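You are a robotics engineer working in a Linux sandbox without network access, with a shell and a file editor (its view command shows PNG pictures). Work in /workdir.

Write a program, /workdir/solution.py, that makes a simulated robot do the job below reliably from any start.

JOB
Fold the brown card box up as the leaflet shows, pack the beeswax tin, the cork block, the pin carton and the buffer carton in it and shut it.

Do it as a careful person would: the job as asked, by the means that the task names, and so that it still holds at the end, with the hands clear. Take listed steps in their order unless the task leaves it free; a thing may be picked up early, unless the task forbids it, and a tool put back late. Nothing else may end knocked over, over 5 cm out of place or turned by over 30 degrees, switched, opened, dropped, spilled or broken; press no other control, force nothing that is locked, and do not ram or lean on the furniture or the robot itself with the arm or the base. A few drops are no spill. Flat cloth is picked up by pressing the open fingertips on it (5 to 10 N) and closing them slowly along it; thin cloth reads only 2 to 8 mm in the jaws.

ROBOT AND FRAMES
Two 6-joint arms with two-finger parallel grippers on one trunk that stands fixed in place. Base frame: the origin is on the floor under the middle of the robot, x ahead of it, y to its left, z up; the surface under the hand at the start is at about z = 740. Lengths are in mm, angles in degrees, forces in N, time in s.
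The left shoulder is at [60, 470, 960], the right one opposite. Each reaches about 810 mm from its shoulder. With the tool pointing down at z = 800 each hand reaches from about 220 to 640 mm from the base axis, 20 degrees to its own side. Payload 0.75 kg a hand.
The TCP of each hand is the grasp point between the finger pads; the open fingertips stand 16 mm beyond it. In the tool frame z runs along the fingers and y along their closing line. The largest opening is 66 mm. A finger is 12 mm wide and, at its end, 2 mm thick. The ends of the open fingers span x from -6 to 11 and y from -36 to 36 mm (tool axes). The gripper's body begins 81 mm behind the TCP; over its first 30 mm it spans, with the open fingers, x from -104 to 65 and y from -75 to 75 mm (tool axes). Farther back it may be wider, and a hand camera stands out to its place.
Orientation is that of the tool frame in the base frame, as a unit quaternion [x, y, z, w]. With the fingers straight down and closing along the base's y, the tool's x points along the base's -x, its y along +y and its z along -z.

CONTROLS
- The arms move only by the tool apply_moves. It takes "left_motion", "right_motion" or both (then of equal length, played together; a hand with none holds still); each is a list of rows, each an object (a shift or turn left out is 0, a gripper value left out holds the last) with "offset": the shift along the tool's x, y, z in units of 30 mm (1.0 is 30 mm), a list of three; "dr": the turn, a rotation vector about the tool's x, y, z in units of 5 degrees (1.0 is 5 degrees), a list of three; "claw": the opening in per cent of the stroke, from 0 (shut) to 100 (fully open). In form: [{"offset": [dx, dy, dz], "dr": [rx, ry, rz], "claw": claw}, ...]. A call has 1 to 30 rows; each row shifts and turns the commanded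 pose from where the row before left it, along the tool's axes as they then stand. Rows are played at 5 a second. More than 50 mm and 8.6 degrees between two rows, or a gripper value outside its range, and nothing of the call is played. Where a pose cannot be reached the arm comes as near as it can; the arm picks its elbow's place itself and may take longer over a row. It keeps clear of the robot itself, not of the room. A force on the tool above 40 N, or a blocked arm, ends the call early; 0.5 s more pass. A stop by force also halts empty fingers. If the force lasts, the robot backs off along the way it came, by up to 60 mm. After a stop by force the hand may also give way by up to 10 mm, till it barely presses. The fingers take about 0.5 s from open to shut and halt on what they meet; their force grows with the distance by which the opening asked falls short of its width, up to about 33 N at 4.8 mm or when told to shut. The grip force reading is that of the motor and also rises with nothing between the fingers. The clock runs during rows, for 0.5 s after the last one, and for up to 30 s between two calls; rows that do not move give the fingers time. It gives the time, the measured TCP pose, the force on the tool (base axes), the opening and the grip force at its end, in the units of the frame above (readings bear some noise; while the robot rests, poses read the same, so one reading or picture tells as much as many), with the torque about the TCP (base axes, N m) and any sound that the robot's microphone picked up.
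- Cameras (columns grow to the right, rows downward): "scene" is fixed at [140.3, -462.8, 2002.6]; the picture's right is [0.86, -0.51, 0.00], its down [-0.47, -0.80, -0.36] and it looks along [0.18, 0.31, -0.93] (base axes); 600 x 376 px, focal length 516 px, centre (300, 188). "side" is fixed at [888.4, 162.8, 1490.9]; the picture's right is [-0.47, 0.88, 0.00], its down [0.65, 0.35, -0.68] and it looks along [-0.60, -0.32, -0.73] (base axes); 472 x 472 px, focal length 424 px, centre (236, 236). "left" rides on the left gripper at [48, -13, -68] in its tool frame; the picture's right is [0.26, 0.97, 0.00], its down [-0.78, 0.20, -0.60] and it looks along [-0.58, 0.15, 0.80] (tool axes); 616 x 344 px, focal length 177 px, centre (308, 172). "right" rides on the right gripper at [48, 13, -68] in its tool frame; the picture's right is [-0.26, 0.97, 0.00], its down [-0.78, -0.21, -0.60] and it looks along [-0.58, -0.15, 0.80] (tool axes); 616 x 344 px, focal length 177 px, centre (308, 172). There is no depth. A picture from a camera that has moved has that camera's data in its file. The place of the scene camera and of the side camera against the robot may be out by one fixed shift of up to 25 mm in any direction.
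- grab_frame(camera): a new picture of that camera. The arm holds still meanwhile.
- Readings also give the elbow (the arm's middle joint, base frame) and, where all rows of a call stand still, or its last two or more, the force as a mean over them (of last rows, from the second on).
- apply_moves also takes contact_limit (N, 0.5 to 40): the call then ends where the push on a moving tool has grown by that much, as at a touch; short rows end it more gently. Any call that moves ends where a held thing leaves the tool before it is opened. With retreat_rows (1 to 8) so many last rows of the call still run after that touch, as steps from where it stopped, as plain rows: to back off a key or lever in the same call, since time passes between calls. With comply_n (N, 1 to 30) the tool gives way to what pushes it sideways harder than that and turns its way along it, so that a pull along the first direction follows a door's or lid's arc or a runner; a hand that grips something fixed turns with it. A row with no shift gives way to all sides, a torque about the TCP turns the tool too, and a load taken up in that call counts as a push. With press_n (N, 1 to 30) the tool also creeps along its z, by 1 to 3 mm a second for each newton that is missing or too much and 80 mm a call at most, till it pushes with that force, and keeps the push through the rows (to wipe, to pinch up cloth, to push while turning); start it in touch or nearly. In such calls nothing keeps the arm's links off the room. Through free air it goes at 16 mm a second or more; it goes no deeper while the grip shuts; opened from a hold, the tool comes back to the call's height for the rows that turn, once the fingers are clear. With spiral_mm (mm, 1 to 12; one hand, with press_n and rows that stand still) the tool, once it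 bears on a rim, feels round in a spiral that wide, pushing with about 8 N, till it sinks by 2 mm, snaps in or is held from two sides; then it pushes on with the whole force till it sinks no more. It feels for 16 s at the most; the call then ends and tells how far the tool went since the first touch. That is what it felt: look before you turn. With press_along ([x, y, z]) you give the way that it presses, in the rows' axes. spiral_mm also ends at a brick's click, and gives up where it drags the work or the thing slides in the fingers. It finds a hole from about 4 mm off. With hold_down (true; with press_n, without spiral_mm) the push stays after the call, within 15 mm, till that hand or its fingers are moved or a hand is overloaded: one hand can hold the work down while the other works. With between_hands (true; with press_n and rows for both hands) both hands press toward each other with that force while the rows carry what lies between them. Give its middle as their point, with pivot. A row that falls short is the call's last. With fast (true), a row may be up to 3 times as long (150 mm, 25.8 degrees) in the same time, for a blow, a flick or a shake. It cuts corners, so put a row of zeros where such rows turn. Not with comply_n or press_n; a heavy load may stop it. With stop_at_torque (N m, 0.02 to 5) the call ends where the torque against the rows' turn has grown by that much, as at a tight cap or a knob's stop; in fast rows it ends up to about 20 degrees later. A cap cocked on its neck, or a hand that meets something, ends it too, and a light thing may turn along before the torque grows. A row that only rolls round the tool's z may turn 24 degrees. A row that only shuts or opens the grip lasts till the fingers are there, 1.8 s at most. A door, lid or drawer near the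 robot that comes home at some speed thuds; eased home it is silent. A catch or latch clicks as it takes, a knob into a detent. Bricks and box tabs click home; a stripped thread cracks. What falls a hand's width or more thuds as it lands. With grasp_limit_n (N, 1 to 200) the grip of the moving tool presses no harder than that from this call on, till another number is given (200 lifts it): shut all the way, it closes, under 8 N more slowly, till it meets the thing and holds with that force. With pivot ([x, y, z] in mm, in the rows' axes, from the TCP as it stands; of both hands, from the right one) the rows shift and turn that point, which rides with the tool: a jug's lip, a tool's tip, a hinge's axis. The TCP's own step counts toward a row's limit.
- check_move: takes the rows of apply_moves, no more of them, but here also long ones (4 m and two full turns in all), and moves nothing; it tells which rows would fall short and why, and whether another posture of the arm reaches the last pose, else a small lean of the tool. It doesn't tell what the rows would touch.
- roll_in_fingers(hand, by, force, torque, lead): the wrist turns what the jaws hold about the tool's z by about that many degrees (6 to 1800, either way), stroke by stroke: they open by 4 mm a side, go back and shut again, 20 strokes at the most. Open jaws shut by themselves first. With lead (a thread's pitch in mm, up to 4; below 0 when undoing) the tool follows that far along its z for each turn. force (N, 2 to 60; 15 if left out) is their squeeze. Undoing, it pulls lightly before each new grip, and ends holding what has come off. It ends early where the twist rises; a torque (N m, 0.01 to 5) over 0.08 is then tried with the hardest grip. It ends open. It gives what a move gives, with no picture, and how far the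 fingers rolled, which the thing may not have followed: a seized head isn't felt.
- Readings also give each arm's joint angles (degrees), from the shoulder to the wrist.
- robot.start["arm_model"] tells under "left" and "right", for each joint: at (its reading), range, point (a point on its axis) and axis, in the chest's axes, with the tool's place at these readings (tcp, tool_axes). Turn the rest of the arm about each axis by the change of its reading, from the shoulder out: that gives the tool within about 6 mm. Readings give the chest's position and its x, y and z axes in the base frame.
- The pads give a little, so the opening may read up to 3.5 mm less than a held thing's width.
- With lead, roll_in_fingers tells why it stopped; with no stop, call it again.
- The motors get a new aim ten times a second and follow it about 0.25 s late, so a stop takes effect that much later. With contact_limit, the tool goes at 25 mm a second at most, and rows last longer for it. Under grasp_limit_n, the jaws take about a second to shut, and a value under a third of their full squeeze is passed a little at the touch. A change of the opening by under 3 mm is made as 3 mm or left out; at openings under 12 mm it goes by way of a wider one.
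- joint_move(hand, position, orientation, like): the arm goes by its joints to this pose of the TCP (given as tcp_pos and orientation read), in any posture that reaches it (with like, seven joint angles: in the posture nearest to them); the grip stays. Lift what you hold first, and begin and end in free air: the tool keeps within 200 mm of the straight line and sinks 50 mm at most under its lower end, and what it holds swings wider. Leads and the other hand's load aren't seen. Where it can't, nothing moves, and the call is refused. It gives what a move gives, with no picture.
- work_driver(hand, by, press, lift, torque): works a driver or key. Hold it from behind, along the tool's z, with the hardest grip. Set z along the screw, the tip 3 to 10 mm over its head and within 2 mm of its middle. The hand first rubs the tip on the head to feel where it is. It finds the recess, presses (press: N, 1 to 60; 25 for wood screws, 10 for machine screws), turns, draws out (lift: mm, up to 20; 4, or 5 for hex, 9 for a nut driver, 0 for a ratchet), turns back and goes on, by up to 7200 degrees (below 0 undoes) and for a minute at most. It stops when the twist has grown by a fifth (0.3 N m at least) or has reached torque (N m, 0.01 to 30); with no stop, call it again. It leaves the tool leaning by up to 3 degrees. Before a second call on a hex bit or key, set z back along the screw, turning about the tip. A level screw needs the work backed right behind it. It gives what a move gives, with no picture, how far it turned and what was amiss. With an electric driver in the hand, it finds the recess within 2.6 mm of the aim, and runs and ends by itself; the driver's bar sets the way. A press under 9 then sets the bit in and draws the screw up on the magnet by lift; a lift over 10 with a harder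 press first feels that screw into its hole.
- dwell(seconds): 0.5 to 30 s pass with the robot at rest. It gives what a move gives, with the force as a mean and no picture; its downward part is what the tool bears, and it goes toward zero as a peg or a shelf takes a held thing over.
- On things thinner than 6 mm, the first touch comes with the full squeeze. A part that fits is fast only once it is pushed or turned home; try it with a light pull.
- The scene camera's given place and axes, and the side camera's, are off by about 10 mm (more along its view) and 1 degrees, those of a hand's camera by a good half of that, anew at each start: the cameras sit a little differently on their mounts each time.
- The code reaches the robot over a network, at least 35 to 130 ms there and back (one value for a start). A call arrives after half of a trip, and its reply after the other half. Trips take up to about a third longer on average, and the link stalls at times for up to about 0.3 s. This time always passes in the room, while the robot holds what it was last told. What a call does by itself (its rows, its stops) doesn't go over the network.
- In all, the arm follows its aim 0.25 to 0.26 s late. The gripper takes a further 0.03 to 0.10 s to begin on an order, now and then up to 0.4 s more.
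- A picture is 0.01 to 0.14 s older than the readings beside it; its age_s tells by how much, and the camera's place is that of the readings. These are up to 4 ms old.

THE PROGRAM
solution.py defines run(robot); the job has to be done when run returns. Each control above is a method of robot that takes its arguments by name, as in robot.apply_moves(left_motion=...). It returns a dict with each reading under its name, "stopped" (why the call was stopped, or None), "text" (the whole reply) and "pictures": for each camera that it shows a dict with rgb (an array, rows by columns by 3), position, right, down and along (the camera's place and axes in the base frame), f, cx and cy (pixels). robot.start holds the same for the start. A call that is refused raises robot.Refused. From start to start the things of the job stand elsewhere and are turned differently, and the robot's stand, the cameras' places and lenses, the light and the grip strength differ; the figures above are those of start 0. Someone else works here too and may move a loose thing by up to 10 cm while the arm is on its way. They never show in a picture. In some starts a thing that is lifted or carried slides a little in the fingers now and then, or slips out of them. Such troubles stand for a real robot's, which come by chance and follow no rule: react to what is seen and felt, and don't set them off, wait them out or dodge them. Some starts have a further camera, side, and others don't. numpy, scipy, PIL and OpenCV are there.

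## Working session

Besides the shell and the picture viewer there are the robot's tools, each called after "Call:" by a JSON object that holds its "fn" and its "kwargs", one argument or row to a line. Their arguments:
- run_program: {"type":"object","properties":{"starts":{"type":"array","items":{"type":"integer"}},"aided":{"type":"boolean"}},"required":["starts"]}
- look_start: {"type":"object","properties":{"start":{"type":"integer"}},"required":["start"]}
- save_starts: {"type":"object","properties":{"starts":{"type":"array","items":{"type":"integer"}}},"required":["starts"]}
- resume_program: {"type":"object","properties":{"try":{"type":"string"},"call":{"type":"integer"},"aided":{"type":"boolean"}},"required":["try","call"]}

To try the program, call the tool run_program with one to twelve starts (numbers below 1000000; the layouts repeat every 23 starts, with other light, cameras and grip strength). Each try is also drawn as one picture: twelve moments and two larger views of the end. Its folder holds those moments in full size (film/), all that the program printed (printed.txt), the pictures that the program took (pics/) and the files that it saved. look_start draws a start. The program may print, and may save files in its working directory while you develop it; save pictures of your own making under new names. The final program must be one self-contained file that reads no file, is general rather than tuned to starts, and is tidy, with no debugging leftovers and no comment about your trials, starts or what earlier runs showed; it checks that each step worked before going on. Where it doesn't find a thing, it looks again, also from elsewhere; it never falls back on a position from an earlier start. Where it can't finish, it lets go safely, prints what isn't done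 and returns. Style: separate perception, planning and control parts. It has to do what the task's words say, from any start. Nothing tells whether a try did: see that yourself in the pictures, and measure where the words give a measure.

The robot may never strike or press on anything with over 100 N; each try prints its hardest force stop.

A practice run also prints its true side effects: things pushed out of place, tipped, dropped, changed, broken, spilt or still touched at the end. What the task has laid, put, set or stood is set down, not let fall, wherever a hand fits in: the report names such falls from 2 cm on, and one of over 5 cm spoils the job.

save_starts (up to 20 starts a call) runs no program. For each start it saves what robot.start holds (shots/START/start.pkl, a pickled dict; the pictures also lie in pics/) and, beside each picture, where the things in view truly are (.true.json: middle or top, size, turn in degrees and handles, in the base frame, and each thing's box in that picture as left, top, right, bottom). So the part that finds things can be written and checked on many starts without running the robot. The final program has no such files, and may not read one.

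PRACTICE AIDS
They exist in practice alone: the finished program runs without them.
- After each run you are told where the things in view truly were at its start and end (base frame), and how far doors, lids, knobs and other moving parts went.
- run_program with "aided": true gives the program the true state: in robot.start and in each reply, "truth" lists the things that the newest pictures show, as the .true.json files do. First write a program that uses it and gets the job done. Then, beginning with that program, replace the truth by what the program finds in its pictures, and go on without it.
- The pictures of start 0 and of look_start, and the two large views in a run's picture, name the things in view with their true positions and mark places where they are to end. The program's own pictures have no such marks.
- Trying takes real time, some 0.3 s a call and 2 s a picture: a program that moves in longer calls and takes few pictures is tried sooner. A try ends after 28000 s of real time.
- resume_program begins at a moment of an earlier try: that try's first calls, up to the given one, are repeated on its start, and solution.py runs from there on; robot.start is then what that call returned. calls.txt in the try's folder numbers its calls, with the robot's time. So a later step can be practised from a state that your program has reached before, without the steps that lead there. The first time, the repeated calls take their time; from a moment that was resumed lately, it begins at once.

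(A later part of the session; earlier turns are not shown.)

Call:
{"fn": "run_program", "kwargs": {
  "starts": [46,47,48,49,50,51,52,53,54,55]
}}

```text
start 46: the program ran to its end; ended at 1185 s after 429 calls; force stops 0; side effects: none; picture: runs/095_start46/film.png
truly, at the start (base frame, mm): brown card box middle [328.0, -99.0, 741.0], turned -83.0 degrees; beeswax tin middle [407.0, 185.0, 758.0], turned -88.0 degrees; brown card box inside top [329.0, -99.0, 743.0], turned -83.0 degrees; cork block middle [324.0, 183.0, 758.0], turned -80.0 degrees; pin carton middle [322.0, -381.0, 758.0], turned 95.0 degrees; buffer carton middle [404.0, -366.0, 758.0], turned 106.0 degrees; brown card box right side middle [342.0, -226.0, 741.0], turned to 0.0 degrees (shut 90.0, open 0.0); brown card box right back ear middle [424.0, -216.0, 741.0], turned to 0.0 degrees (shut 90.0, open 0.0); brown card box right front ear middle [257.0, -236.0, 741.0], turned to -0.0 degrees (shut 90.0, open 0.0); brown card box left side middle [313.0, 29.0, 741.0], turned to 0.0 degrees (shut 90.0, open 0.0); brown card box left back ear middle [395.0, 38.0, 741.0], turned to 0.0 degrees (shut 90.0, open 0.0); spare goods board middle [369.0, -373.0, 744.0], turned 100.0 degrees; finish goods board middle [359.0, 184.0, 744.0], turned -88.0 degrees; brown card box back wall middle [410.0, -89.0, 741.0], turned to -0.0 degrees (shut 90.0, open 0.0); brown card box front wall middle [245.0, -108.0, 741.0], turned to -0.0 degrees (shut 90.0, open 0.0); brown card box right lid wing middle [504.0, -197.0, 741.0], turned to 0.0 degrees (shut 90.0, open 0.0)
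truly, at the end (base frame, mm): brown card box middle [372.0, -61.0, 741.0], turned -85.0 degrees; beeswax tin middle [367.0, 7.0, 752.0], turned -164.0 degrees; brown card box inside top [374.0, -60.0, 743.0], turned -85.0 degrees; cork block middle [357.0, -55.0, 752.0], turned -89.0 degrees; pin carton middle [409.0, -64.0, 752.0], turned 95.0 degrees; buffer carton middle [366.0, -124.0, 752.0], turned -86.0 degrees; brown card box right lid wing middle [386.0, -159.0, 769.0], turned to 99.6 degrees (shut 90.0, open 0.0); brown card box right side middle [382.0, -167.0, 763.0], turned to 89.0 degrees (shut 90.0, open 0.0); brown card box left lid wing middle [367.0, 39.0, 770.0], turned to 99.4 degrees (shut 90.0, open 0.0); brown card box left side middle [362.0, 46.0, 763.0], turned to 89.0 degrees (shut 90.0, open 0.0); brown card box left back ear middle [423.0, 27.0, 763.0], turned to 89.3 degrees (shut 90.0, open 0.0); brown card box right back ear middle [438.0, -137.0, 763.0], turned to 89.3 degrees (shut 90.0, open 0.0); brown card box right front ear middle [322.0, -145.0, 763.0], turned to 89.5 degrees (shut 90.0, open 0.0); brown card box lid middle [379.0, -60.0, 785.0], turned to 92.4 degrees (shut 90.0, open 0.0); brown card box left front ear middle [306.0, 13.0, 763.0], turned to 89.5 degrees (shut 90.0, open 0.0); brown card box wall top middle [314.0, -66.0, 785.0], turned to 86.4 degrees (shut 90.0, open 0.0)
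truly, parts that move: brown card box right side turns from 90 (shut) to 0 (open) degrees: 0 at the start, 0 to 149.1 on the way, 89 at the end; brown card box right back ear turns from 90 (shut) to 0 (open) degrees: 0 at the start, -39.3 to 145 on the way, 89.3 at the end; brown card box right front ear turns from 90 (shut) to 0 (open) degrees: -0 at the start, -39.3 to 145.7 on the way, 89.5 at the end; brown card box left side turns from 90 (shut) to 0 (open) degrees: 0 at the start, 0 to 147.6 on the way, 89 at the end; brown card box left back ear turns from 90 (shut) to 0 (open) degrees: 0 at the start, -32.7 to 146.6 on the way, 89.3 at the end; brown card box back wall turns from 90 (shut) to 0 (open) degrees: -0 at the start, -0.2 to 91.9 on the way, 87 at the end; brown card box front wall turns from 90 (shut) to 0 (open) degrees: -0 at the start, -0 to 90.7 on the way, 89.3 at the end; brown card box right lid wing turns from 90 (shut) to 0 (open) degrees: 0 at the start, 0 to 167.4 on the way, 99.6 at the end
Done: find the blank
Done: calibrate
Done: fold the left side up
Done: fold the right side up
Done: fold the left front ear in
Done: fold the right front ear in
Done: fold the front wall up
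Done: bend the wall top
Done: roll the inner wall in
Done: fold the left back ear in
Done: fold the right back ear in
Done: fold the back wall up
Done: fold the left wing in
Done: fold the right wing in
Done: set the box on its base
Done: fold the flap
Done: pack the beeswax tin
Done: pack the cork block
Done: pack the pin carton
Done: pack the buffer carton
Done: shut the lid
The box is folded, packed and shut.

start 47: the program ran to its end; ended at 1287 s after 456 calls; force stops 0; side effects: none; picture: runs/095_start47/film.png
truly, at the start (base frame, mm): brown card box middle [257.0, -84.0, 741.0], turned -115.0 degrees; beeswax tin middle [462.0, 240.0, 758.0], turned -47.0 degrees; brown card box inside top [259.0, -85.0, 743.0], turned -115.0 degrees; cork block middle [402.0, 183.0, 758.0], turned -39.0 degrees; pin carton middle [452.0, -425.0, 758.0], turned -134.0 degrees; buffer carton middle [388.0, -373.0, 758.0], turned -123.0 degrees; brown card box right lid wing middle [357.0, -260.0, 741.0], turned to 0.0 degrees (shut 90.0, open 0.0); brown card box left side middle [311.0, 32.0, 741.0], turned to 0.0 degrees (shut 90.0, open 0.0); brown card box left back ear middle [386.0, -2.0, 741.0], turned to 0.0 degrees (shut 90.0, open 0.0); brown card box right back ear middle [279.0, -235.0, 741.0], turned to 0.0 degrees (shut 90.0, open 0.0); spare goods board middle [415.0, -395.0, 744.0], turned -129.0 degrees; brown card box left front ear middle [233.0, 68.0, 741.0], turned to -0.0 degrees (shut 90.0, open 0.0); brown card box left lid wing middle [455.0, -46.0, 741.0], turned to 0.0 degrees (shut 90.0, open 0.0); brown card box lid middle [404.0, -152.0, 741.0], turned to -0.0 degrees (shut 90.0, open 0.0); brown card box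 lid flap middle [471.0, -182.0, 741.0], turned to 0.0 degrees (shut 90.0, open 0.0); brown card box back wall middle [333.0, -119.0, 741.0], turned to -0.0 degrees (shut 90.0, open 0.0)
truly, at the end (base frame, mm): brown card box middle [351.0, -64.0, 741.0], turned -89.0 degrees; beeswax tin middle [352.0, 3.0, 752.0], turned -106.0 degrees; brown card box inside top [353.0, -64.0, 743.0], turned -89.0 degrees; cork block middle [335.0, -55.0, 752.0], turned -93.0 degrees; pin carton middle [385.0, -70.0, 752.0], turned -88.0 degrees; buffer carton middle [338.0, -125.0, 752.0], turned -89.0 degrees; brown card box right lid wing middle [358.0, -164.0, 767.0], turned to 96.7 degrees (shut 90.0, open 0.0); brown card box right side middle [353.0, -170.0, 763.0], turned to 89.5 degrees (shut 90.0, open 0.0); brown card box left lid wing middle [354.0, 37.0, 767.0], turned to 95.8 degrees (shut 90.0, open 0.0); brown card box left side middle [349.0, 43.0, 763.0], turned to 89.5 degrees (shut 90.0, open 0.0); brown card box left back ear middle [408.0, 20.0, 763.0], turned to 89.3 degrees (shut 90.0, open 0.0); brown card box left front ear middle [291.0, 15.0, 763.0], turned to 89.5 degrees (shut 90.0, open 0.0); brown card box lid middle [358.0, -63.0, 783.0], turned to 94.6 degrees (shut 90.0, open 0.0); brown card box wall top middle [293.0, -65.0, 785.0], turned to 81.2 degrees (shut 90.0, open 0.0); brown card box back wall middle [414.0, -63.0, 763.0], turned to 87.2 degrees (shut 90.0, open 0.0); brown card box lid flap middle [301.0, -64.0, 763.0], turned to 84.9 degrees (shut 90.0, open 0.0)
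truly, parts that move: brown card box right lid wing turns from 90 (shut) to 0 (open) degrees: 0 at the start, 0 to 162.4 on the way, 96.7 at the end; brown card box left side turns from 90 (shut) to 0 (open) degrees: 0 at the start, 0 to 152.5 on the way, 89.5 at the end; brown card box left back ear turns from 90 (shut) to 0 (open) degrees: 0 at the start, -52.4 to 147.6 on the way, 89.3 at the end; brown card box right back ear turns from 90 (shut) to 0 (open) degrees: 0 at the start, -41.8 to 145.5 on the way, 89.3 at the end; brown card box left front ear turns from 90 (shut) to 0 (open) degrees: -0 at the start, -52.4 to 146.1 on the way, 89.5 at the end; brown card box left lid wing turns from 90 (shut) to 0 (open) degrees: 0 at the start, 0 to 160.3 on the way, 95.8 at the end; brown card box lid turns from 90 (shut) to 0 (open) degrees: -0 at the start, -0.7 to 94.6 on the way, 94.6 at the end; brown card box lid flap turns from 90 (shut) to 0 (open) degrees: 0 at the start, 0 to 112.3 on the way, 84.9 at the end
Done: find the blank
Done: calibrate
Done: fold the left side up
Done: fold the right side up
Done: fold the left front ear in
Done: fold the right front ear in
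Done: fold the front wall up
Done: bend the wall top
Done: roll the inner wall in
Done: fold the left back ear in
Done: fold the right back ear in
Done: fold the back wall up
Done: fold the left wing in
Done: fold the right wing in
Done: set the box on its base
Done: fold the flap
Done: pack the beeswax tin
Done: pack the cork block
Done: pack the pin carton
Done: pack the buffer carton
Done: shut the lid
The box is folded, packed and shut.

start 48: the program ran to its end; ended at 1177 s after 427 calls; force stops 0; side effects: none; picture: runs/095_start48/film.png
truly, at the start (base frame, mm): brown card box middle [389.0, 21.0, 741.0], turned -96.0 degrees; beeswax tin middle [581.0, 278.0, 758.0], turned -77.0 degrees; brown card box inside top [391.0, 20.0, 743.0], turned -96.0 degrees; cork block middle [500.0, 260.0, 758.0], turned -69.0 degrees; pin carton middle [426.0, -344.0, 758.0], turned 138.0 degrees; buffer carton middle [477.0, -278.0, 758.0], turned 149.0 degrees; brown card box left side middle [402.0, 148.0, 741.0], turned to 0.0 degrees (shut 90.0, open 0.0); brown card box left front ear middle [317.0, 157.0, 741.0], turned to -0.0 degrees (shut 90.0, open 0.0); brown card box left back ear middle [485.0, 139.0, 741.0], turned to 0.0 degrees (shut 90.0, open 0.0); brown card box right front ear middle [291.0, -98.0, 741.0], turned to -0.0 degrees (shut 90.0, open 0.0); brown card box right side middle [376.0, -107.0, 741.0], turned to 0.0 degrees (shut 90.0, open 0.0); brown card box front wall middle [307.0, 29.0, 741.0], turned to -0.0 degrees (shut 90.0, open 0.0); brown card box wall top middle [282.0, 32.0, 741.0], turned to -0.0 degrees (shut 90.0, open 0.0); finish goods board middle [534.0, 268.0, 744.0], turned -77.0 degrees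; brown card box right back ear middle [459.0, -115.0, 741.0], turned to 0.0 degrees (shut 90.0, open 0.0); brown card box back wall middle [472.0, 12.0, 741.0], turned to -0.0 degrees (shut 90.0, open 0.0)
truly, at the end (base frame, mm): brown card box middle [343.0, -44.0, 741.0], turned -89.0 degrees; beeswax tin middle [345.0, 22.0, 752.0], turned -145.0 degrees; brown card box inside top [345.0, -44.0, 743.0], turned -89.0 degrees; cork block middle [326.0, -39.0, 752.0], turned -88.0 degrees; pin carton middle [378.0, -49.0, 752.0], turned -89.0 degrees; brown card box right lid wing middle [351.0, -143.0, 766.0], turned to 98.6 degrees (shut 90.0, open 0.0); brown card box right side middle [346.0, -150.0, 763.0], turned to 89.6 degrees (shut 90.0, open 0.0); brown card box left lid wing middle [346.0, 56.0, 766.0], turned to 99.4 degrees (shut 90.0, open 0.0); brown card box left side middle [341.0, 63.0, 763.0], turned to 89.6 degrees (shut 90.0, open 0.0); brown card box right back ear middle [404.0, -124.0, 763.0], turned to 89.3 degrees (shut 90.0, open 0.0); brown card box left back ear middle [400.0, 40.0, 763.0], turned to 89.3 degrees (shut 90.0, open 0.0); brown card box left front ear middle [283.0, 34.0, 763.0], turned to 89.5 degrees (shut 90.0, open 0.0); brown card box lid middle [350.0, -43.0, 782.0], turned to 95.2 degrees (shut 90.0, open 0.0); brown card box wall top middle [285.0, -45.0, 785.0], turned to 85.8 degrees (shut 90.0, open 0.0); brown card box back wall middle [406.0, -42.0, 763.0], turned to 87.3 degrees (shut 90.0, open 0.0); brown card box lid flap middle [293.0, -45.0, 762.0], turned to 84.4 degrees (shut 90.0, open 0.0)
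truly, parts that move: brown card box left side turns from 90 (shut) to 0 (open) degrees: 0 at the start, 0 to 148.9 on the way, 89.6 at the end; brown card box left front ear turns from 90 (shut) to 0 (open) degrees: -0 at the start, -38.5 to 145.6 on the way, 89.5 at the end; brown card box left back ear turns from 90 (shut) to 0 (open) degrees: 0 at the start, -38.4 to 144.9 on the way, 89.3 at the end; brown card box right front ear turns from 90 (shut) to 0 (open) degrees: -0 at the start, -36.4 to 147 on the way, 89.5 at the end; brown card box right side turns from 90 (shut) to 0 (open) degrees: 0 at the start, 0 to 148.4 on the way, 89.6 at the end; brown card box front wall turns from 90 (shut) to 0 (open) degrees: -0 at the start, -0 to 90.7 on the way, 89.3 at the end; brown card box wall top turns from 90 (shut) to 0 (open) degrees: -0 at the start, -0 to 98.2 on the way, 85.8 at the end; brown card box right back ear turns from 90 (shut) to 0 (open) degrees: 0 at the start, -36.3 to 147.9 on the way, 89.3 at the end
Done: find the blank
Done: calibrate
Done: fold the left side up
Done: fold the right side up
Done: fold the left front ear in
Done: fold the right front ear in
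Done: fold the front wall up
Done: bend the wall top
Done: roll the inner wall in
Done: fold the left back ear in
Done: fold the right back ear in
Done: fold the back wall up
Done: fold the left wing in
Done: fold the right wing in
Done: set the box on its base
Done: fold the flap
Done: pack the beeswax tin
Done: pack the cork block
Done: pack the pin carton
Done: pack the buffer carton
Done: shut the lid
The box is folded, packed and shut.

start 49: the program ran to its end; ended at 1170 s after 426 calls; force stops 0; side effects: none; picture: runs/095_start49/film.png
truly, at the start (base frame, mm): brown card box middle [317.0, -69.0, 741.0], turned -106.0 degrees; beeswax tin middle [427.0, 209.0, 758.0], turned 106.0 degrees; brown card box inside top [319.0, -70.0, 743.0], turned -106.0 degrees; cork block middle [507.0, 232.0, 758.0], turned 114.0 degrees; pin carton middle [391.0, -324.0, 758.0], turned 23.0 degrees; buffer carton middle [430.0, -397.0, 758.0], turned 34.0 degrees; brown card box left front ear middle [269.0, 77.0, 741.0], turned to -0.0 degrees (shut 90.0, open 0.0); brown card box left side middle [352.0, 54.0, 741.0], turned to 0.0 degrees (shut 90.0, open 0.0); brown card box front wall middle [237.0, -47.0, 741.0], turned to -0.0 degrees (shut 90.0, open 0.0); brown card box wall top middle [213.0, -40.0, 741.0], turned to -0.0 degrees (shut 90.0, open 0.0); brown card box inner wall middle [189.0, -33.0, 741.0], turned to -0.0 degrees (shut 90.0, open 0.0); brown card box right back ear middle [362.0, -215.0, 741.0], turned to 0.0 degrees (shut 90.0, open 0.0); brown card box left back ear middle [431.0, 32.0, 741.0], turned to 0.0 degrees (shut 90.0, open 0.0); brown card box right side middle [282.0, -193.0, 741.0], turned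 to 0.0 degrees (shut 90.0, open 0.0); brown card box right lid wing middle [443.0, -227.0, 741.0], turned to 0.0 degrees (shut 90.0, open 0.0); brown card box back wall middle [397.0, -92.0, 741.0], turned to -0.0 degrees (shut 90.0, open 0.0)
truly, at the end (base frame, mm): brown card box middle [342.0, -42.0, 741.0], turned -88.0 degrees; beeswax tin middle [340.0, 23.0, 752.0], turned 53.0 degrees; brown card box inside top [344.0, -42.0, 743.0], turned -88.0 degrees; cork block middle [326.0, -37.0, 752.0], turned 90.0 degrees; pin carton middle [378.0, -50.0, 752.0], turned 92.0 degrees; buffer carton middle [332.0, -106.0, 752.0], turned 92.0 degrees; brown card box right lid wing middle [350.0, -141.0, 767.0], turned to 100.1 degrees (shut 90.0, open 0.0); brown card box right side middle [345.0, -149.0, 763.0], turned to 89.5 degrees (shut 90.0, open 0.0); brown card box left lid wing middle [344.0, 58.0, 767.0], turned to 97.5 degrees (shut 90.0, open 0.0); brown card box left side middle [339.0, 65.0, 763.0], turned to 89.5 degrees (shut 90.0, open 0.0); brown card box right back ear middle [403.0, -122.0, 763.0], turned to 89.3 degrees (shut 90.0, open 0.0); brown card box left back ear middle [398.0, 42.0, 763.0], turned to 89.3 degrees (shut 90.0, open 0.0); brown card box right front ear middle [286.0, -123.0, 763.0], turned to 89.5 degrees (shut 90.0, open 0.0); brown card box left front ear middle [281.0, 36.0, 763.0], turned to 89.5 degrees (shut 90.0, open 0.0); brown card box lid middle [349.0, -42.0, 782.0], turned to 94.7 degrees (shut 90.0, open 0.0); brown card box wall top middle [283.0, -44.0, 785.0], turned to 86.5 degrees (shut 90.0, open 0.0)
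truly, parts that move: brown card box left front ear turns from 90 (shut) to 0 (open) degrees: -0 at the start, -35.7 to 146.3 on the way, 89.5 at the end; brown card box left side turns from 90 (shut) to 0 (open) degrees: 0 at the start, 0 to 148.2 on the way, 89.5 at the end; brown card box front wall turns from 90 (shut) to 0 (open) degrees: -0 at the start, -0 to 90.8 on the way, 89.3 at the end; brown card box wall top turns from 90 (shut) to 0 (open) degrees: -0 at the start, -0 to 98.1 on the way, 86.5 at the end; brown card box inner wall turns from 90 (shut) to 0 (open) degrees: -0 at the start, -0 to 110.2 on the way, 92.5 at the end; brown card box right back ear turns from 90 (shut) to 0 (open) degrees: 0 at the start, -34.1 to 146.1 on the way, 89.3 at the end; brown card box left back ear turns from 90 (shut) to 0 (open) degrees: 0 at the start, -35.7 to 148.3 on the way, 89.3 at the end; brown card box right side turns from 90 (shut) to 0 (open) degrees: 0 at the start, 0 to 147.9 on the way, 89.5 at the end
Done: find the blank
Done: calibrate
Done: fold the left side up
Done: fold the right side up
Done: fold the left front ear in
Done: fold the right front ear in
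Done: fold the front wall up
Done: bend the wall top
Done: roll the inner wall in
Done: fold the left back ear in
Done: fold the right back ear in
Done: fold the back wall up
Done: fold the left wing in
Done: fold the right wing in
Done: set the box on its base
Done: fold the flap
Done: pack the beeswax tin
Done: pack the cork block
Done: pack the pin carton
Done: pack the buffer carton
Done: shut the lid
The box is folded, packed and shut.

start 50: the program ran to its end; ended at 1194 s after 434 calls; force stops 0; side effects: none; picture: runs/095_start50/film.png
truly, at the start (base frame, mm): brown card box middle [364.0, -168.0, 741.0], turned -88.0 degrees; beeswax tin middle [420.0, 192.0, 758.0], turned -60.0 degrees; brown card box inside top [365.0, -168.0, 743.0], turned -88.0 degrees; cork block middle [348.0, 151.0, 758.0], turned -52.0 degrees; pin carton middle [507.0, -416.0, 758.0], turned 18.0 degrees; buffer carton middle [539.0, -493.0, 758.0], turned 29.0 degrees; brown card box left side middle [359.0, -40.0, 741.0], turned to 0.0 degrees (shut 90.0, open 0.0); brown card box left front ear middle [273.0, -44.0, 741.0], turned to -0.0 degrees (shut 90.0, open 0.0); brown card box left back ear middle [441.0, -37.0, 741.0], turned to 0.0 degrees (shut 90.0, open 0.0); finish goods board middle [379.0, 168.0, 744.0], turned -60.0 degrees; brown card box left lid wing middle [523.0, -44.0, 741.0], turned to 0.0 degrees (shut 90.0, open 0.0); brown card box right front ear middle [283.0, -299.0, 741.0], turned to -0.0 degrees (shut 90.0, open 0.0); brown card box right side middle [369.0, -296.0, 741.0], turned to 0.0 degrees (shut 90.0, open 0.0); brown card box front wall middle [280.0, -172.0, 741.0], turned to -0.0 degrees (shut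 90.0, open 0.0); brown card box back wall middle [447.0, -165.0, 741.0], turned to -0.0 degrees (shut 90.0, open 0.0); brown card box wall top middle [256.0, -172.0, 741.0], turned to -0.0 degrees (shut 90.0, open 0.0)
truly, at the end (base frame, mm): brown card box middle [348.0, -108.0, 741.0], turned -89.0 degrees; brown card box inside top [350.0, -108.0, 743.0], turned -89.0 degrees; cork block middle [335.0, -100.0, 752.0], turned -88.0 degrees; pin carton middle [386.0, -115.0, 752.0], turned 90.0 degrees; buffer carton middle [336.0, -170.0, 752.0], turned 90.0 degrees; brown card box right lid wing middle [354.0, -208.0, 768.0], turned to 97.0 degrees (shut 90.0, open 0.0); brown card box right side middle [349.0, -215.0, 763.0], turned to 89.3 degrees (shut 90.0, open 0.0); brown card box left lid wing middle [352.0, -7.0, 768.0], turned to 94.3 degrees (shut 90.0, open 0.0); brown card box left side middle [347.0, -1.0, 763.0], turned to 89.3 degrees (shut 90.0, open 0.0); brown card box right back ear middle [407.0, -190.0, 763.0], turned to 89.3 degrees (shut 90.0, open 0.0); brown card box left back ear middle [406.0, -25.0, 763.0], turned to 89.3 degrees (shut 90.0, open 0.0); brown card box right front ear middle [290.0, -188.0, 763.0], turned to 89.5 degrees (shut 90.0, open 0.0); brown card box left front ear middle [289.0, -29.0, 763.0], turned to 89.5 degrees (shut 90.0, open 0.0); brown card box lid middle [355.0, -108.0, 783.0], turned to 93.9 degrees (shut 90.0, open 0.0); brown card box wall top middle [289.0, -108.0, 785.0], turned to 82.4 degrees (shut 90.0, open 0.0); brown card box back wall middle [411.0, -107.0, 763.0], turned to 87.2 degrees (shut 90.0, open 0.0)
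truly, parts that move: brown card box left side turns from 90 (shut) to 0 (open) degrees: 0 at the start, 0 to 143 on the way, 89.3 at the end; brown card box left front ear turns from 90 (shut) to 0 (open) degrees: -0 at the start, -19.9 to 145.8 on the way, 89.5 at the end; brown card box left back ear turns from 90 (shut) to 0 (open) degrees: 0 at the start, -19.9 to 142.9 on the way, 89.3 at the end; brown card box left lid wing turns from 90 (shut) to 0 (open) degrees: 0 at the start, 0 to 157.9 on the way, 94.3 at the end; brown card box right front ear turns from 90 (shut) to 0 (open) degrees: -0 at the start, -40.2 to 145.8 on the way, 89.5 at the end; brown card box right side turns from 90 (shut) to 0 (open) degrees: 0 at the start, 0 to 149.3 on the way, 89.3 at the end; brown card box front wall turns from 90 (shut) to 0 (open) degrees: -0 at the start, -0 to 90.7 on the way, 89.4 at the end; brown card box back wall turns from 90 (shut) to 0 (open) degrees: -0 at the start, -0.2 to 91.6 on the way, 87.2 at the end
Done: find the blank
Done: calibrate
Done: fold the left side up
Done: fold the right side up
Done: fold the left front ear in
Done: fold the right front ear in
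Done: fold the front wall up
Done: bend the wall top
Done: roll the inner wall in
Done: fold the left back ear in
Done: fold the right back ear in
Done: fold the back wall up
Done: fold the left wing in
Done: fold the right wing in
Done: set the box on its base
Done: fold the flap
Done: pack the beeswax tin
Done: pack the cork block
Done: pack the pin carton
Done: pack the buffer carton
Done: shut the lid
The box is folded, packed and shut.

start 51: the program ran to its end; ended at 1205 s after 446 calls; force stops 0; side effects: none; picture: runs/095_start51/film.png
truly, at the start (base frame, mm): brown card box middle [261.0, -46.0, 741.0], turned -99.0 degrees; beeswax tin middle [409.0, 264.0, 758.0], turned -3.0 degrees; brown card box inside top [263.0, -46.0, 743.0], turned -99.0 degrees; cork block middle [404.0, 181.0, 758.0], turned 5.0 degrees; pin carton middle [439.0, -376.0, 758.0], turned -120.0 degrees; buffer carton middle [364.0, -340.0, 758.0], turned -109.0 degrees; brown card box left back ear middle [363.0, 67.0, 741.0], turned to 0.0 degrees (shut 90.0, open 0.0); brown card box left side middle [281.0, 80.0, 741.0], turned to 0.0 degrees (shut 90.0, open 0.0); brown card box left lid wing middle [441.0, 44.0, 741.0], turned to 0.0 degrees (shut 90.0, open 0.0); brown card box back wall middle [343.0, -59.0, 741.0], turned to -0.0 degrees (shut 90.0, open 0.0); brown card box right back ear middle [322.0, -185.0, 741.0], turned to 0.0 degrees (shut 90.0, open 0.0); brown card box right lid wing middle [404.0, -188.0, 741.0], turned to 0.0 degrees (shut 90.0, open 0.0); brown card box lid middle [420.0, -72.0, 741.0], turned to -0.0 degrees (shut 90.0, open 0.0); brown card box left front ear middle [197.0, 94.0, 741.0], turned to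 -0.0 degrees (shut 90.0, open 0.0); finish goods board middle [407.0, 216.0, 744.0], turned -3.0 degrees; brown card box right side middle [241.0, -173.0, 741.0], turned to 0.0 degrees (shut 90.0, open 0.0)
truly, at the end (base frame, mm): brown card box middle [340.0, -43.0, 741.0], turned -90.0 degrees; beeswax tin middle [342.0, 22.0, 752.0], turned -94.0 degrees; brown card box inside top [342.0, -43.0, 743.0], turned -90.0 degrees; cork block middle [324.0, -39.0, 752.0], turned -91.0 degrees; pin carton middle [376.0, -50.0, 752.0], turned -91.0 degrees; buffer carton middle [327.0, -107.0, 752.0], turned -90.0 degrees; brown card box right lid wing middle [344.0, -143.0, 768.0], turned to 97.8 degrees (shut 90.0, open 0.0); brown card box right side middle [340.0, -150.0, 763.0], turned to 89.2 degrees (shut 90.0, open 0.0); brown card box left lid wing middle [345.0, 57.0, 768.0], turned to 98.3 degrees (shut 90.0, open 0.0); brown card box left side middle [340.0, 64.0, 763.0], turned to 89.2 degrees (shut 90.0, open 0.0); brown card box right back ear middle [398.0, -125.0, 763.0], turned to 89.3 degrees (shut 90.0, open 0.0); brown card box left back ear middle [399.0, 40.0, 763.0], turned to 89.3 degrees (shut 90.0, open 0.0); brown card box right front ear middle [281.0, -122.0, 763.0], turned to 89.5 degrees (shut 90.0, open 0.0); brown card box left front ear middle [282.0, 37.0, 763.0], turned to 89.5 degrees (shut 90.0, open 0.0); brown card box lid middle [347.0, -43.0, 784.0], turned to 93.6 degrees (shut 90.0, open 0.0); brown card box wall top middle [281.0, -43.0, 785.0], turned to 86.0 degrees (shut 90.0, open 0.0)
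truly, parts that move: brown card box left back ear turns from 90 (shut) to 0 (open) degrees: 0 at the start, -27 to 144.2 on the way, 89.3 at the end; brown card box left side turns from 90 (shut) to 0 (open) degrees: 0 at the start, 0 to 145.6 on the way, 89.2 at the end; brown card box left lid wing turns from 90 (shut) to 0 (open) degrees: 0 at the start, 0 to 165.2 on the way, 98.3 at the end; brown card box back wall turns from 90 (shut) to 0 (open) degrees: -0 at the start, -0.2 to 91.8 on the way, 87.1 at the end; brown card box right back ear turns from 90 (shut) to 0 (open) degrees: 0 at the start, -32.2 to 144.6 on the way, 89.3 at the end; brown card box right lid wing turns from 90 (shut) to 0 (open) degrees: 0 at the start, 0 to 164.5 on the way, 97.8 at the end; brown card box lid turns from 90 (shut) to 0 (open) degrees: -0 at the start, -0.8 to 93.6 on the way, 93.6 at the end; brown card box left front ear turns from 90 (shut) to 0 (open) degrees: -0 at the start, -27 to 145.8 on the way, 89.5 at the end
Done: find the blank
Done: calibrate
Done: fold the left side up
Done: fold the right side up
Done: fold the left front ear in
Done: fold the right front ear in
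Done: fold the front wall up
Done: bend the wall top
Done: roll the inner wall in
Done: fold the left back ear in
Done: fold the right back ear in
Done: fold the back wall up
Done: fold the left wing in
Done: fold the right wing in
Done: set the box on its base
Done: fold the flap
Done: pack the beeswax tin
Done: pack the cork block
Done: pack the pin carton
Done: pack the buffer carton
Done: shut the lid
The box is folded, packed and shut.

start 52: the program ran to its end; ended at 1244 s after 444 calls; force stops 0; side effects: none; picture: runs/095_start52/film.png
truly, at the start (base frame, mm): brown card box middle [269.0, -83.0, 741.0], turned -101.0 degrees; beeswax tin middle [417.0, 142.0, 758.0], turned -144.0 degrees; brown card box inside top [271.0, -83.0, 743.0], turned -101.0 degrees; cork block middle [368.0, 209.0, 758.0], turned -136.0 degrees; pin carton middle [347.0, -349.0, 758.0], turned -49.0 degrees; buffer carton middle [290.0, -409.0, 758.0], turned -38.0 degrees; brown card box left back ear middle [374.0, 27.0, 741.0], turned to 0.0 degrees (shut 90.0, open 0.0); brown card box left side middle [293.0, 43.0, 741.0], turned to 0.0 degrees (shut 90.0, open 0.0); spare goods board middle [314.0, -383.0, 744.0], turned -44.0 degrees; brown card box right lid wing middle [408.0, -229.0, 741.0], turned to 0.0 degrees (shut 90.0, open 0.0); finish goods board middle [389.0, 181.0, 744.0], turned -144.0 degrees; brown card box left lid wing middle [452.0, 2.0, 741.0], turned to 0.0 degrees (shut 90.0, open 0.0); brown card box right back ear middle [327.0, -224.0, 741.0], turned to 0.0 degrees (shut 90.0, open 0.0); brown card box left front ear middle [209.0, 58.0, 741.0], turned to -0.0 degrees (shut 90.0, open 0.0); brown card box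 back wall middle [351.0, -99.0, 741.0], turned to -0.0 degrees (shut 90.0, open 0.0); brown card box right side middle [245.0, -209.0, 741.0], turned to 0.0 degrees (shut 90.0, open 0.0)
truly, at the end (base frame, mm): brown card box middle [355.0, -88.0, 741.0], turned -89.0 degrees; beeswax tin middle [356.0, -22.0, 752.0], turned 170.0 degrees; brown card box inside top [357.0, -88.0, 743.0], turned -89.0 degrees; cork block middle [342.0, -83.0, 752.0], turned 88.0 degrees; pin carton middle [392.0, -96.0, 752.0], turned 90.0 degrees; buffer carton middle [344.0, -151.0, 752.0], turned 90.0 degrees; brown card box right lid wing middle [362.0, -189.0, 766.0], turned to 95.2 degrees (shut 90.0, open 0.0); brown card box right side middle [357.0, -195.0, 763.0], turned to 89.7 degrees (shut 90.0, open 0.0); brown card box left lid wing middle [359.0, 11.0, 766.0], turned to 99.0 degrees (shut 90.0, open 0.0); brown card box left side middle [354.0, 18.0, 763.0], turned to 89.7 degrees (shut 90.0, open 0.0); brown card box right back ear middle [415.0, -170.0, 763.0], turned to 89.3 degrees (shut 90.0, open 0.0); brown card box left back ear middle [412.0, -5.0, 763.0], turned to 89.3 degrees (shut 90.0, open 0.0); brown card box right front ear middle [298.0, -169.0, 763.0], turned to 89.5 degrees (shut 90.0, open 0.0); brown card box left front ear middle [296.0, -10.0, 763.0], turned to 89.5 degrees (shut 90.0, open 0.0); brown card box lid middle [362.0, -88.0, 782.0], turned to 95.4 degrees (shut 90.0, open 0.0); brown card box wall top middle [297.0, -89.0, 785.0], turned to 84.2 degrees (shut 90.0, open 0.0)
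truly, parts that move: brown card box left back ear turns from 90 (shut) to 0 (open) degrees: 0 at the start, -35.3 to 145.2 on the way, 89.3 at the end; brown card box left side turns from 90 (shut) to 0 (open) degrees: 0 at the start, 0 to 148.1 on the way, 89.7 at the end; brown card box right lid wing turns from 90 (shut) to 0 (open) degrees: 0 at the start, 0 to 159.5 on the way, 95.2 at the end; brown card box left lid wing turns from 90 (shut) to 0 (open) degrees: 0 at the start, 0 to 166 on the way, 99 at the end; brown card box right back ear turns from 90 (shut) to 0 (open) degrees: 0 at the start, -40.4 to 146.8 on the way, 89.3 at the end; brown card box left front ear turns from 90 (shut) to 0 (open) degrees: -0 at the start, -35.3 to 145.4 on the way, 89.5 at the end; brown card box back wall turns from 90 (shut) to 0 (open) degrees: -0 at the start, -2.1 to 91.8 on the way, 87.3 at the end; brown card box right side turns from 90 (shut) to 0 (open) degrees: 0 at the start, 0 to 149.3 on the way, 89.7 at the end
Done: find the blank
Done: calibrate
Done: fold the left side up
Done: fold the right side up
Done: fold the left front ear in
Done: fold the right front ear in
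Done: fold the front wall up
Done: bend the wall top
Done: roll the inner wall in
Done: fold the left back ear in
Done: fold the right back ear in
Done: fold the back wall up
Done: fold the left wing in
Done: fold the right wing in
Done: set the box on its base
Done: fold the flap
Done: pack the beeswax tin
Done: pack the cork block
Done: pack the pin carton
Done: pack the buffer carton
Done: shut the lid
The box is folded, packed and shut.

start 53: the program ran to its end; ended at 1183 s after 420 calls; force stops 0; side effects: none; picture: runs/095_start53/film.png
truly, at the start (base frame, mm): brown card box middle [319.0, -68.0, 741.0], turned -92.0 degrees; beeswax tin middle [453.0, 238.0, 758.0], turned -112.0 degrees; brown card box inside top [321.0, -68.0, 743.0], turned -92.0 degrees; cork block middle [376.0, 269.0, 758.0], turned -104.0 degrees; pin carton middle [330.0, -309.0, 758.0], turned -7.0 degrees; buffer carton middle [327.0, -392.0, 758.0], turned 4.0 degrees; brown card box left side middle [323.0, 60.0, 741.0], turned to 0.0 degrees (shut 90.0, open 0.0); brown card box left front ear middle [238.0, 63.0, 741.0], turned to -0.0 degrees (shut 90.0, open 0.0); brown card box right side middle [315.0, -196.0, 741.0], turned to 0.0 degrees (shut 90.0, open 0.0); brown card box right front ear middle [230.0, -193.0, 741.0], turned to -0.0 degrees (shut 90.0, open 0.0); brown card box right back ear middle [398.0, -198.0, 741.0], turned to 0.0 degrees (shut 90.0, open 0.0); brown card box left back ear middle [406.0, 58.0, 741.0], turned to 0.0 degrees (shut 90.0, open 0.0); brown card box front wall middle [236.0, -65.0, 741.0], turned to -0.0 degrees (shut 90.0, open 0.0); brown card box wall top middle [211.0, -64.0, 741.0], turned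 to -0.0 degrees (shut 90.0, open 0.0); brown card box back wall middle [403.0, -70.0, 741.0], turned to -0.0 degrees (shut 90.0, open 0.0); brown card box inner wall middle [187.0, -64.0, 741.0], turned to -0.0 degrees (shut 90.0, open 0.0)
truly, at the end (base frame, mm): brown card box middle [350.0, -27.0, 741.0], turned -88.0 degrees; beeswax tin middle [350.0, 40.0, 752.0], turned -170.0 degrees; brown card box inside top [351.0, -27.0, 743.0], turned -88.0 degrees; cork block middle [333.0, -20.0, 752.0], turned -92.0 degrees; pin carton middle [384.0, -31.0, 752.0], turned 92.0 degrees; buffer carton middle [340.0, -89.0, 752.0], turned 91.0 degrees; brown card box right lid wing middle [358.0, -126.0, 766.0], turned to 98.5 degrees (shut 90.0, open 0.0); brown card box right side middle [353.0, -134.0, 763.0], turned to 89.7 degrees (shut 90.0, open 0.0); brown card box left lid wing middle [351.0, 73.0, 766.0], turned to 99.4 degrees (shut 90.0, open 0.0); brown card box left side middle [346.0, 80.0, 763.0], turned to 89.7 degrees (shut 90.0, open 0.0); brown card box right back ear middle [411.0, -107.0, 763.0], turned to 89.3 degrees (shut 90.0, open 0.0); brown card box left back ear middle [405.0, 57.0, 763.0], turned to 89.3 degrees (shut 90.0, open 0.0); brown card box right front ear middle [294.0, -108.0, 763.0], turned to 89.5 degrees (shut 90.0, open 0.0); brown card box left front ear middle [289.0, 51.0, 763.0], turned to 89.5 degrees (shut 90.0, open 0.0); brown card box lid middle [357.0, -27.0, 782.0], turned to 95.3 degrees (shut 90.0, open 0.0); brown card box wall top middle [291.0, -29.0, 785.0], turned to 82.7 degrees (shut 90.0, open 0.0)
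truly, parts that move: brown card box left side turns from 90 (shut) to 0 (open) degrees: 0 at the start, 0 to 147.3 on the way, 89.7 at the end; brown card box left front ear turns from 90 (shut) to 0 (open) degrees: -0 at the start, -31.7 to 146.6 on the way, 89.5 at the end; brown card box right side turns from 90 (shut) to 0 (open) degrees: 0 at the start, 0 to 146.8 on the way, 89.7 at the end; brown card box right front ear turns from 90 (shut) to 0 (open) degrees: -0 at the start, -29.2 to 145.3 on the way, 89.5 at the end; brown card box right back ear turns from 90 (shut) to 0 (open) degrees: 0 at the start, -29.2 to 146 on the way, 89.3 at the end; brown card box left back ear turns from 90 (shut) to 0 (open) degrees: 0 at the start, -31.7 to 145.9 on the way, 89.3 at the end; brown card box front wall turns from 90 (shut) to 0 (open) degrees: -0 at the start, -0 to 90.7 on the way, 89.4 at the end; brown card box wall top turns from 90 (shut) to 0 (open) degrees: -0 at the start, -0 to 98.1 on the way, 82.7 at the end
Done: find the blank
Done: calibrate
Done: fold the left side up
Done: fold the right side up
Done: fold the left front ear in
Done: fold the right front ear in
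Done: fold the front wall up
Done: bend the wall top
Done: roll the inner wall in
Done: fold the left back ear in
Done: fold the right back ear in
Done: fold the back wall up
Done: fold the left wing in
Done: fold the right wing in
Done: set the box on its base
Done: fold the flap
Done: pack the beeswax tin
Done: pack the cork block
Done: pack the pin carton
Done: pack the buffer carton
Done: shut the lid
The box is folded, packed and shut.

start 54: the program ran to its end; ended at 1157 s after 420 calls; force stops 0; side effects: none; picture: runs/095_start54/film.png
truly, at the start (base frame, mm): brown card box middle [290.0, 7.0, 741.0], turned -103.0 degrees; beeswax tin middle [427.0, 248.0, 758.0], turned -124.0 degrees; brown card box inside top [292.0, 6.0, 743.0], turned -103.0 degrees; cork block middle [358.0, 295.0, 758.0], turned -116.0 degrees; pin carton middle [461.0, -275.0, 758.0], turned -110.0 degrees; buffer carton middle [381.0, -253.0, 758.0], turned -99.0 degrees; brown card box right back ear middle [341.0, -137.0, 741.0], turned to 0.0 degrees (shut 90.0, open 0.0); brown card box right side middle [261.0, -118.0, 741.0], turned to 0.0 degrees (shut 90.0, open 0.0); brown card box right lid wing middle [423.0, -145.0, 741.0], turned to 0.0 degrees (shut 90.0, open 0.0); brown card box back wall middle [371.0, -12.0, 741.0], turned to -0.0 degrees (shut 90.0, open 0.0); brown card box lid middle [447.0, -30.0, 741.0], turned to -0.0 degrees (shut 90.0, open 0.0); finish goods board middle [387.0, 275.0, 744.0], turned -124.0 degrees; brown card box right front ear middle [178.0, -98.0, 741.0], turned to -0.0 degrees (shut 90.0, open 0.0); brown card box left side middle [319.0, 132.0, 741.0], turned to 0.0 degrees (shut 90.0, open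 0.0); brown card box left back ear middle [400.0, 112.0, 741.0], turned to 0.0 degrees (shut 90.0, open 0.0); spare goods board middle [415.0, -263.0, 744.0], turned -105.0 degrees
truly, at the end (base frame, mm): brown card box middle [348.0, -7.0, 741.0], turned -89.0 degrees; beeswax tin middle [350.0, 58.0, 752.0], turned 148.0 degrees; brown card box inside top [350.0, -7.0, 743.0], turned -89.0 degrees; cork block middle [329.0, -1.0, 752.0], turned -92.0 degrees; pin carton middle [382.0, -13.0, 752.0], turned -89.0 degrees; buffer carton middle [337.0, -69.0, 752.0], turned -89.0 degrees; brown card box right lid wing middle [356.0, -107.0, 766.0], turned to 98.9 degrees (shut 90.0, open 0.0); brown card box right side middle [351.0, -114.0, 763.0], turned to 89.6 degrees (shut 90.0, open 0.0); brown card box left lid wing middle [351.0, 93.0, 766.0], turned to 97.3 degrees (shut 90.0, open 0.0); brown card box left side middle [346.0, 99.0, 763.0], turned to 89.6 degrees (shut 90.0, open 0.0); brown card box left back ear middle [405.0, 76.0, 763.0], turned to 89.4 degrees (shut 90.0, open 0.0); brown card box right back ear middle [409.0, -88.0, 763.0], turned to 89.4 degrees (shut 90.0, open 0.0); brown card box right front ear middle [292.0, -88.0, 763.0], turned to 89.5 degrees (shut 90.0, open 0.0); brown card box left front ear middle [288.0, 71.0, 763.0], turned to 89.5 degrees (shut 90.0, open 0.0); brown card box lid middle [355.0, -7.0, 782.0], turned to 95.2 degrees (shut 90.0, open 0.0); spare goods board middle [415.0, -263.0, 744.0], turned -105.0 degrees
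truly, parts that move: brown card box right back ear turns from 90 (shut) to 0 (open) degrees: 0 at the start, -37.5 to 145.8 on the way, 89.4 at the end; brown card box right side turns from 90 (shut) to 0 (open) degrees: 0 at the start, 0 to 148.6 on the way, 89.6 at the end; brown card box right lid wing turns from 90 (shut) to 0 (open) degrees: 0 at the start, 0 to 166.2 on the way, 98.9 at the end; brown card box back wall turns from 90 (shut) to 0 (open) degrees: -0 at the start, -0.2 to 92.1 on the way, 87.3 at the end; brown card box lid turns from 90 (shut) to 0 (open) degrees: -0 at the start, -0.7 to 95.2 on the way, 95.2 at the end; brown card box right front ear turns from 90 (shut) to 0 (open) degrees: -0 at the start, -37.6 to 145.9 on the way, 89.5 at the end; brown card box left side turns from 90 (shut) to 0 (open) degrees: 0 at the start, 0 to 148.3 on the way, 89.6 at the end; brown card box left back ear turns from 90 (shut) to 0 (open) degrees: 0 at the start, -36.2 to 143.4 on the way, 89.4 at the end
Done: find the blank
Done: calibrate
Done: fold the left side up
Done: fold the right side up
Done: fold the left front ear in
Done: fold the right front ear in
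Done: fold the front wall up
Done: bend the wall top
Done: roll the inner wall in
Done: fold the left back ear in
Done: fold the right back ear in
Done: fold the back wall up
Done: fold the left wing in
Done: fold the right wing in
Done: set the box on its base
Done: fold the flap
Done: pack the beeswax tin
Done: pack the cork block
Done: pack the pin carton
Done: pack the buffer carton
Done: shut the lid
The box is folded, packed and shut.

start 55: the program ran to its end; ended at 1222 s after 434 calls; force stops 0; side effects: none; picture: runs/095_start55/film.png
truly, at the start (base frame, mm): brown card box middle [337.0, -117.0, 741.0], turned -81.0 degrees; beeswax tin middle [430.0, 264.0, 758.0], turned 15.0 degrees; brown card box inside top [338.0, -117.0, 743.0], turned -81.0 degrees; cork block middle [452.0, 184.0, 758.0], turned 23.0 degrees; pin carton middle [533.0, -396.0, 758.0], turned -109.0 degrees; buffer carton middle [452.0, -377.0, 758.0], turned -98.0 degrees; brown card box left side middle [316.0, 9.0, 741.0], turned to 0.0 degrees (shut 90.0, open 0.0); brown card box left back ear middle [398.0, 22.0, 741.0], turned to 0.0 degrees (shut 90.0, open 0.0); brown card box left front ear middle [232.0, -5.0, 741.0], turned to -0.0 degrees (shut 90.0, open 0.0); brown card box left lid wing middle [480.0, 25.0, 741.0], turned to 0.0 degrees (shut 90.0, open 0.0); brown card box right side middle [357.0, -244.0, 741.0], turned to 0.0 degrees (shut 90.0, open 0.0); brown card box right back ear middle [439.0, -230.0, 741.0], turned to 0.0 degrees (shut 90.0, open 0.0); brown card box right front ear middle [273.0, -258.0, 741.0], turned to -0.0 degrees (shut 90.0, open 0.0); finish goods board middle [443.0, 218.0, 744.0], turned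 15.0 degrees; brown card box back wall middle [419.0, -104.0, 741.0], turned to -0.0 degrees (shut 90.0, open 0.0); spare goods board middle [486.0, -385.0, 744.0], turned -104.0 degrees
truly, at the end (base frame, mm): brown card box middle [372.0, -59.0, 741.0], turned -84.0 degrees; beeswax tin middle [368.0, 6.0, 752.0], turned -71.0 degrees; brown card box inside top [373.0, -59.0, 743.0], turned -84.0 degrees; cork block middle [355.0, -54.0, 752.0], turned -89.0 degrees; pin carton middle [408.0, -64.0, 752.0], turned -85.0 degrees; buffer carton middle [365.0, -122.0, 752.0], turned -84.0 degrees; brown card box right lid wing middle [387.0, -158.0, 769.0], turned to 97.5 degrees (shut 90.0, open 0.0); brown card box right side middle [383.0, -165.0, 763.0], turned to 89.1 degrees (shut 90.0, open 0.0); brown card box left lid wing middle [366.0, 40.0, 769.0], turned to 99.4 degrees (shut 90.0, open 0.0); brown card box left side middle [361.0, 47.0, 763.0], turned to 89.1 degrees (shut 90.0, open 0.0); brown card box left back ear middle [421.0, 29.0, 763.0], turned to 89.3 degrees (shut 90.0, open 0.0); brown card box right front ear middle [322.0, -144.0, 763.0], turned to 89.5 degrees (shut 90.0, open 0.0); brown card box right back ear middle [438.0, -135.0, 763.0], turned to 89.3 degrees (shut 90.0, open 0.0); brown card box left front ear middle [305.0, 14.0, 763.0], turned to 89.5 degrees (shut 90.0, open 0.0); brown card box lid middle [379.0, -58.0, 784.0], turned to 93.1 degrees (shut 90.0, open 0.0); brown card box wall top middle [313.0, -65.0, 785.0], turned to 84.3 degrees (shut 90.0, open 0.0)
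truly, parts that move: brown card box left side turns from 90 (shut) to 0 (open) degrees: 0 at the start, 0 to 145 on the way, 89.1 at the end; brown card box left back ear turns from 90 (shut) to 0 (open) degrees: 0 at the start, -25.2 to 141.8 on the way, 89.3 at the end; brown card box left front ear turns from 90 (shut) to 0 (open) degrees: -0 at the start, -25.2 to 146 on the way, 89.5 at the end; brown card box left lid wing turns from 90 (shut) to 0 (open) degrees: 0 at the start, 0 to 167.2 on the way, 99.4 at the end; brown card box right side turns from 90 (shut) to 0 (open) degrees: 0 at the start, 0 to 148.2 on the way, 89.1 at the end; brown card box right back ear turns from 90 (shut) to 0 (open) degrees: 0 at the start, -35.7 to 145.1 on the way, 89.3 at the end; brown card box right front ear turns from 90 (shut) to 0 (open) degrees: -0 at the start, -35.8 to 146.2 on the way, 89.5 at the end; brown card box back wall turns from 90 (shut) to 0 (open) degrees: -0 at the start, -0.2 to 91.7 on the way, 87.1 at the end
Done: find the blank
Done: calibrate
Done: fold the left side up
Done: fold the right side up
Done: fold the left front ear in
Done: fold the right front ear in
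Done: fold the front wall up
Done: bend the wall top
Done: roll the inner wall in
Done: fold the left back ear in
Done: fold the right back ear in
Done: fold the back wall up
Done: fold the left wing in
Done: fold the right wing in
Done: set the box on its base
Done: fold the flap
Done: pack the beeswax tin
Done: pack the cork block
Done: pack the pin carton
Done: pack the buffer carton
Done: shut the lid
The box is folded, packed and shut.
```

```bash
cd /workdir && cp solution.py sol_095.py && cmp solution.py runs/095_start46/solution.py; ls runs/095_start48 runs/095_start48/film; ls runs/095_start48/pics | tail -22; grep -h "Interrupted\|Stopped" runs/095_*/printed.txt; for d in runs/095_*; do tail -1 $d/printed.txt; done | sort | uniq -c
```

```text
runs/095_start48:
calls.txt
film
film.png
pics
printed.txt
solution.py

runs/095_start48/film:
00_0s.png
01_24s.png
02_50s.png
03_74s.png
04_127s.png
05_183s.png
06_309s.png
07_441s.png
08_564s.png
09_761s.png
10_972s.png
11_1177s.png
430_right.json
430_right.png
433_left.json
433_left.png
434_right.json
434_right.png
436_left.json
436_left.png
437_right.json
437_right.png
448_left.json
448_left.png
449_right.json
449_right.png
461_left.json
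461_left.png
462_right.json
462_right.png
469_left.json
469_left.png
470_right.json
470_right.png
     10 The box is folded, packed and shut.
```

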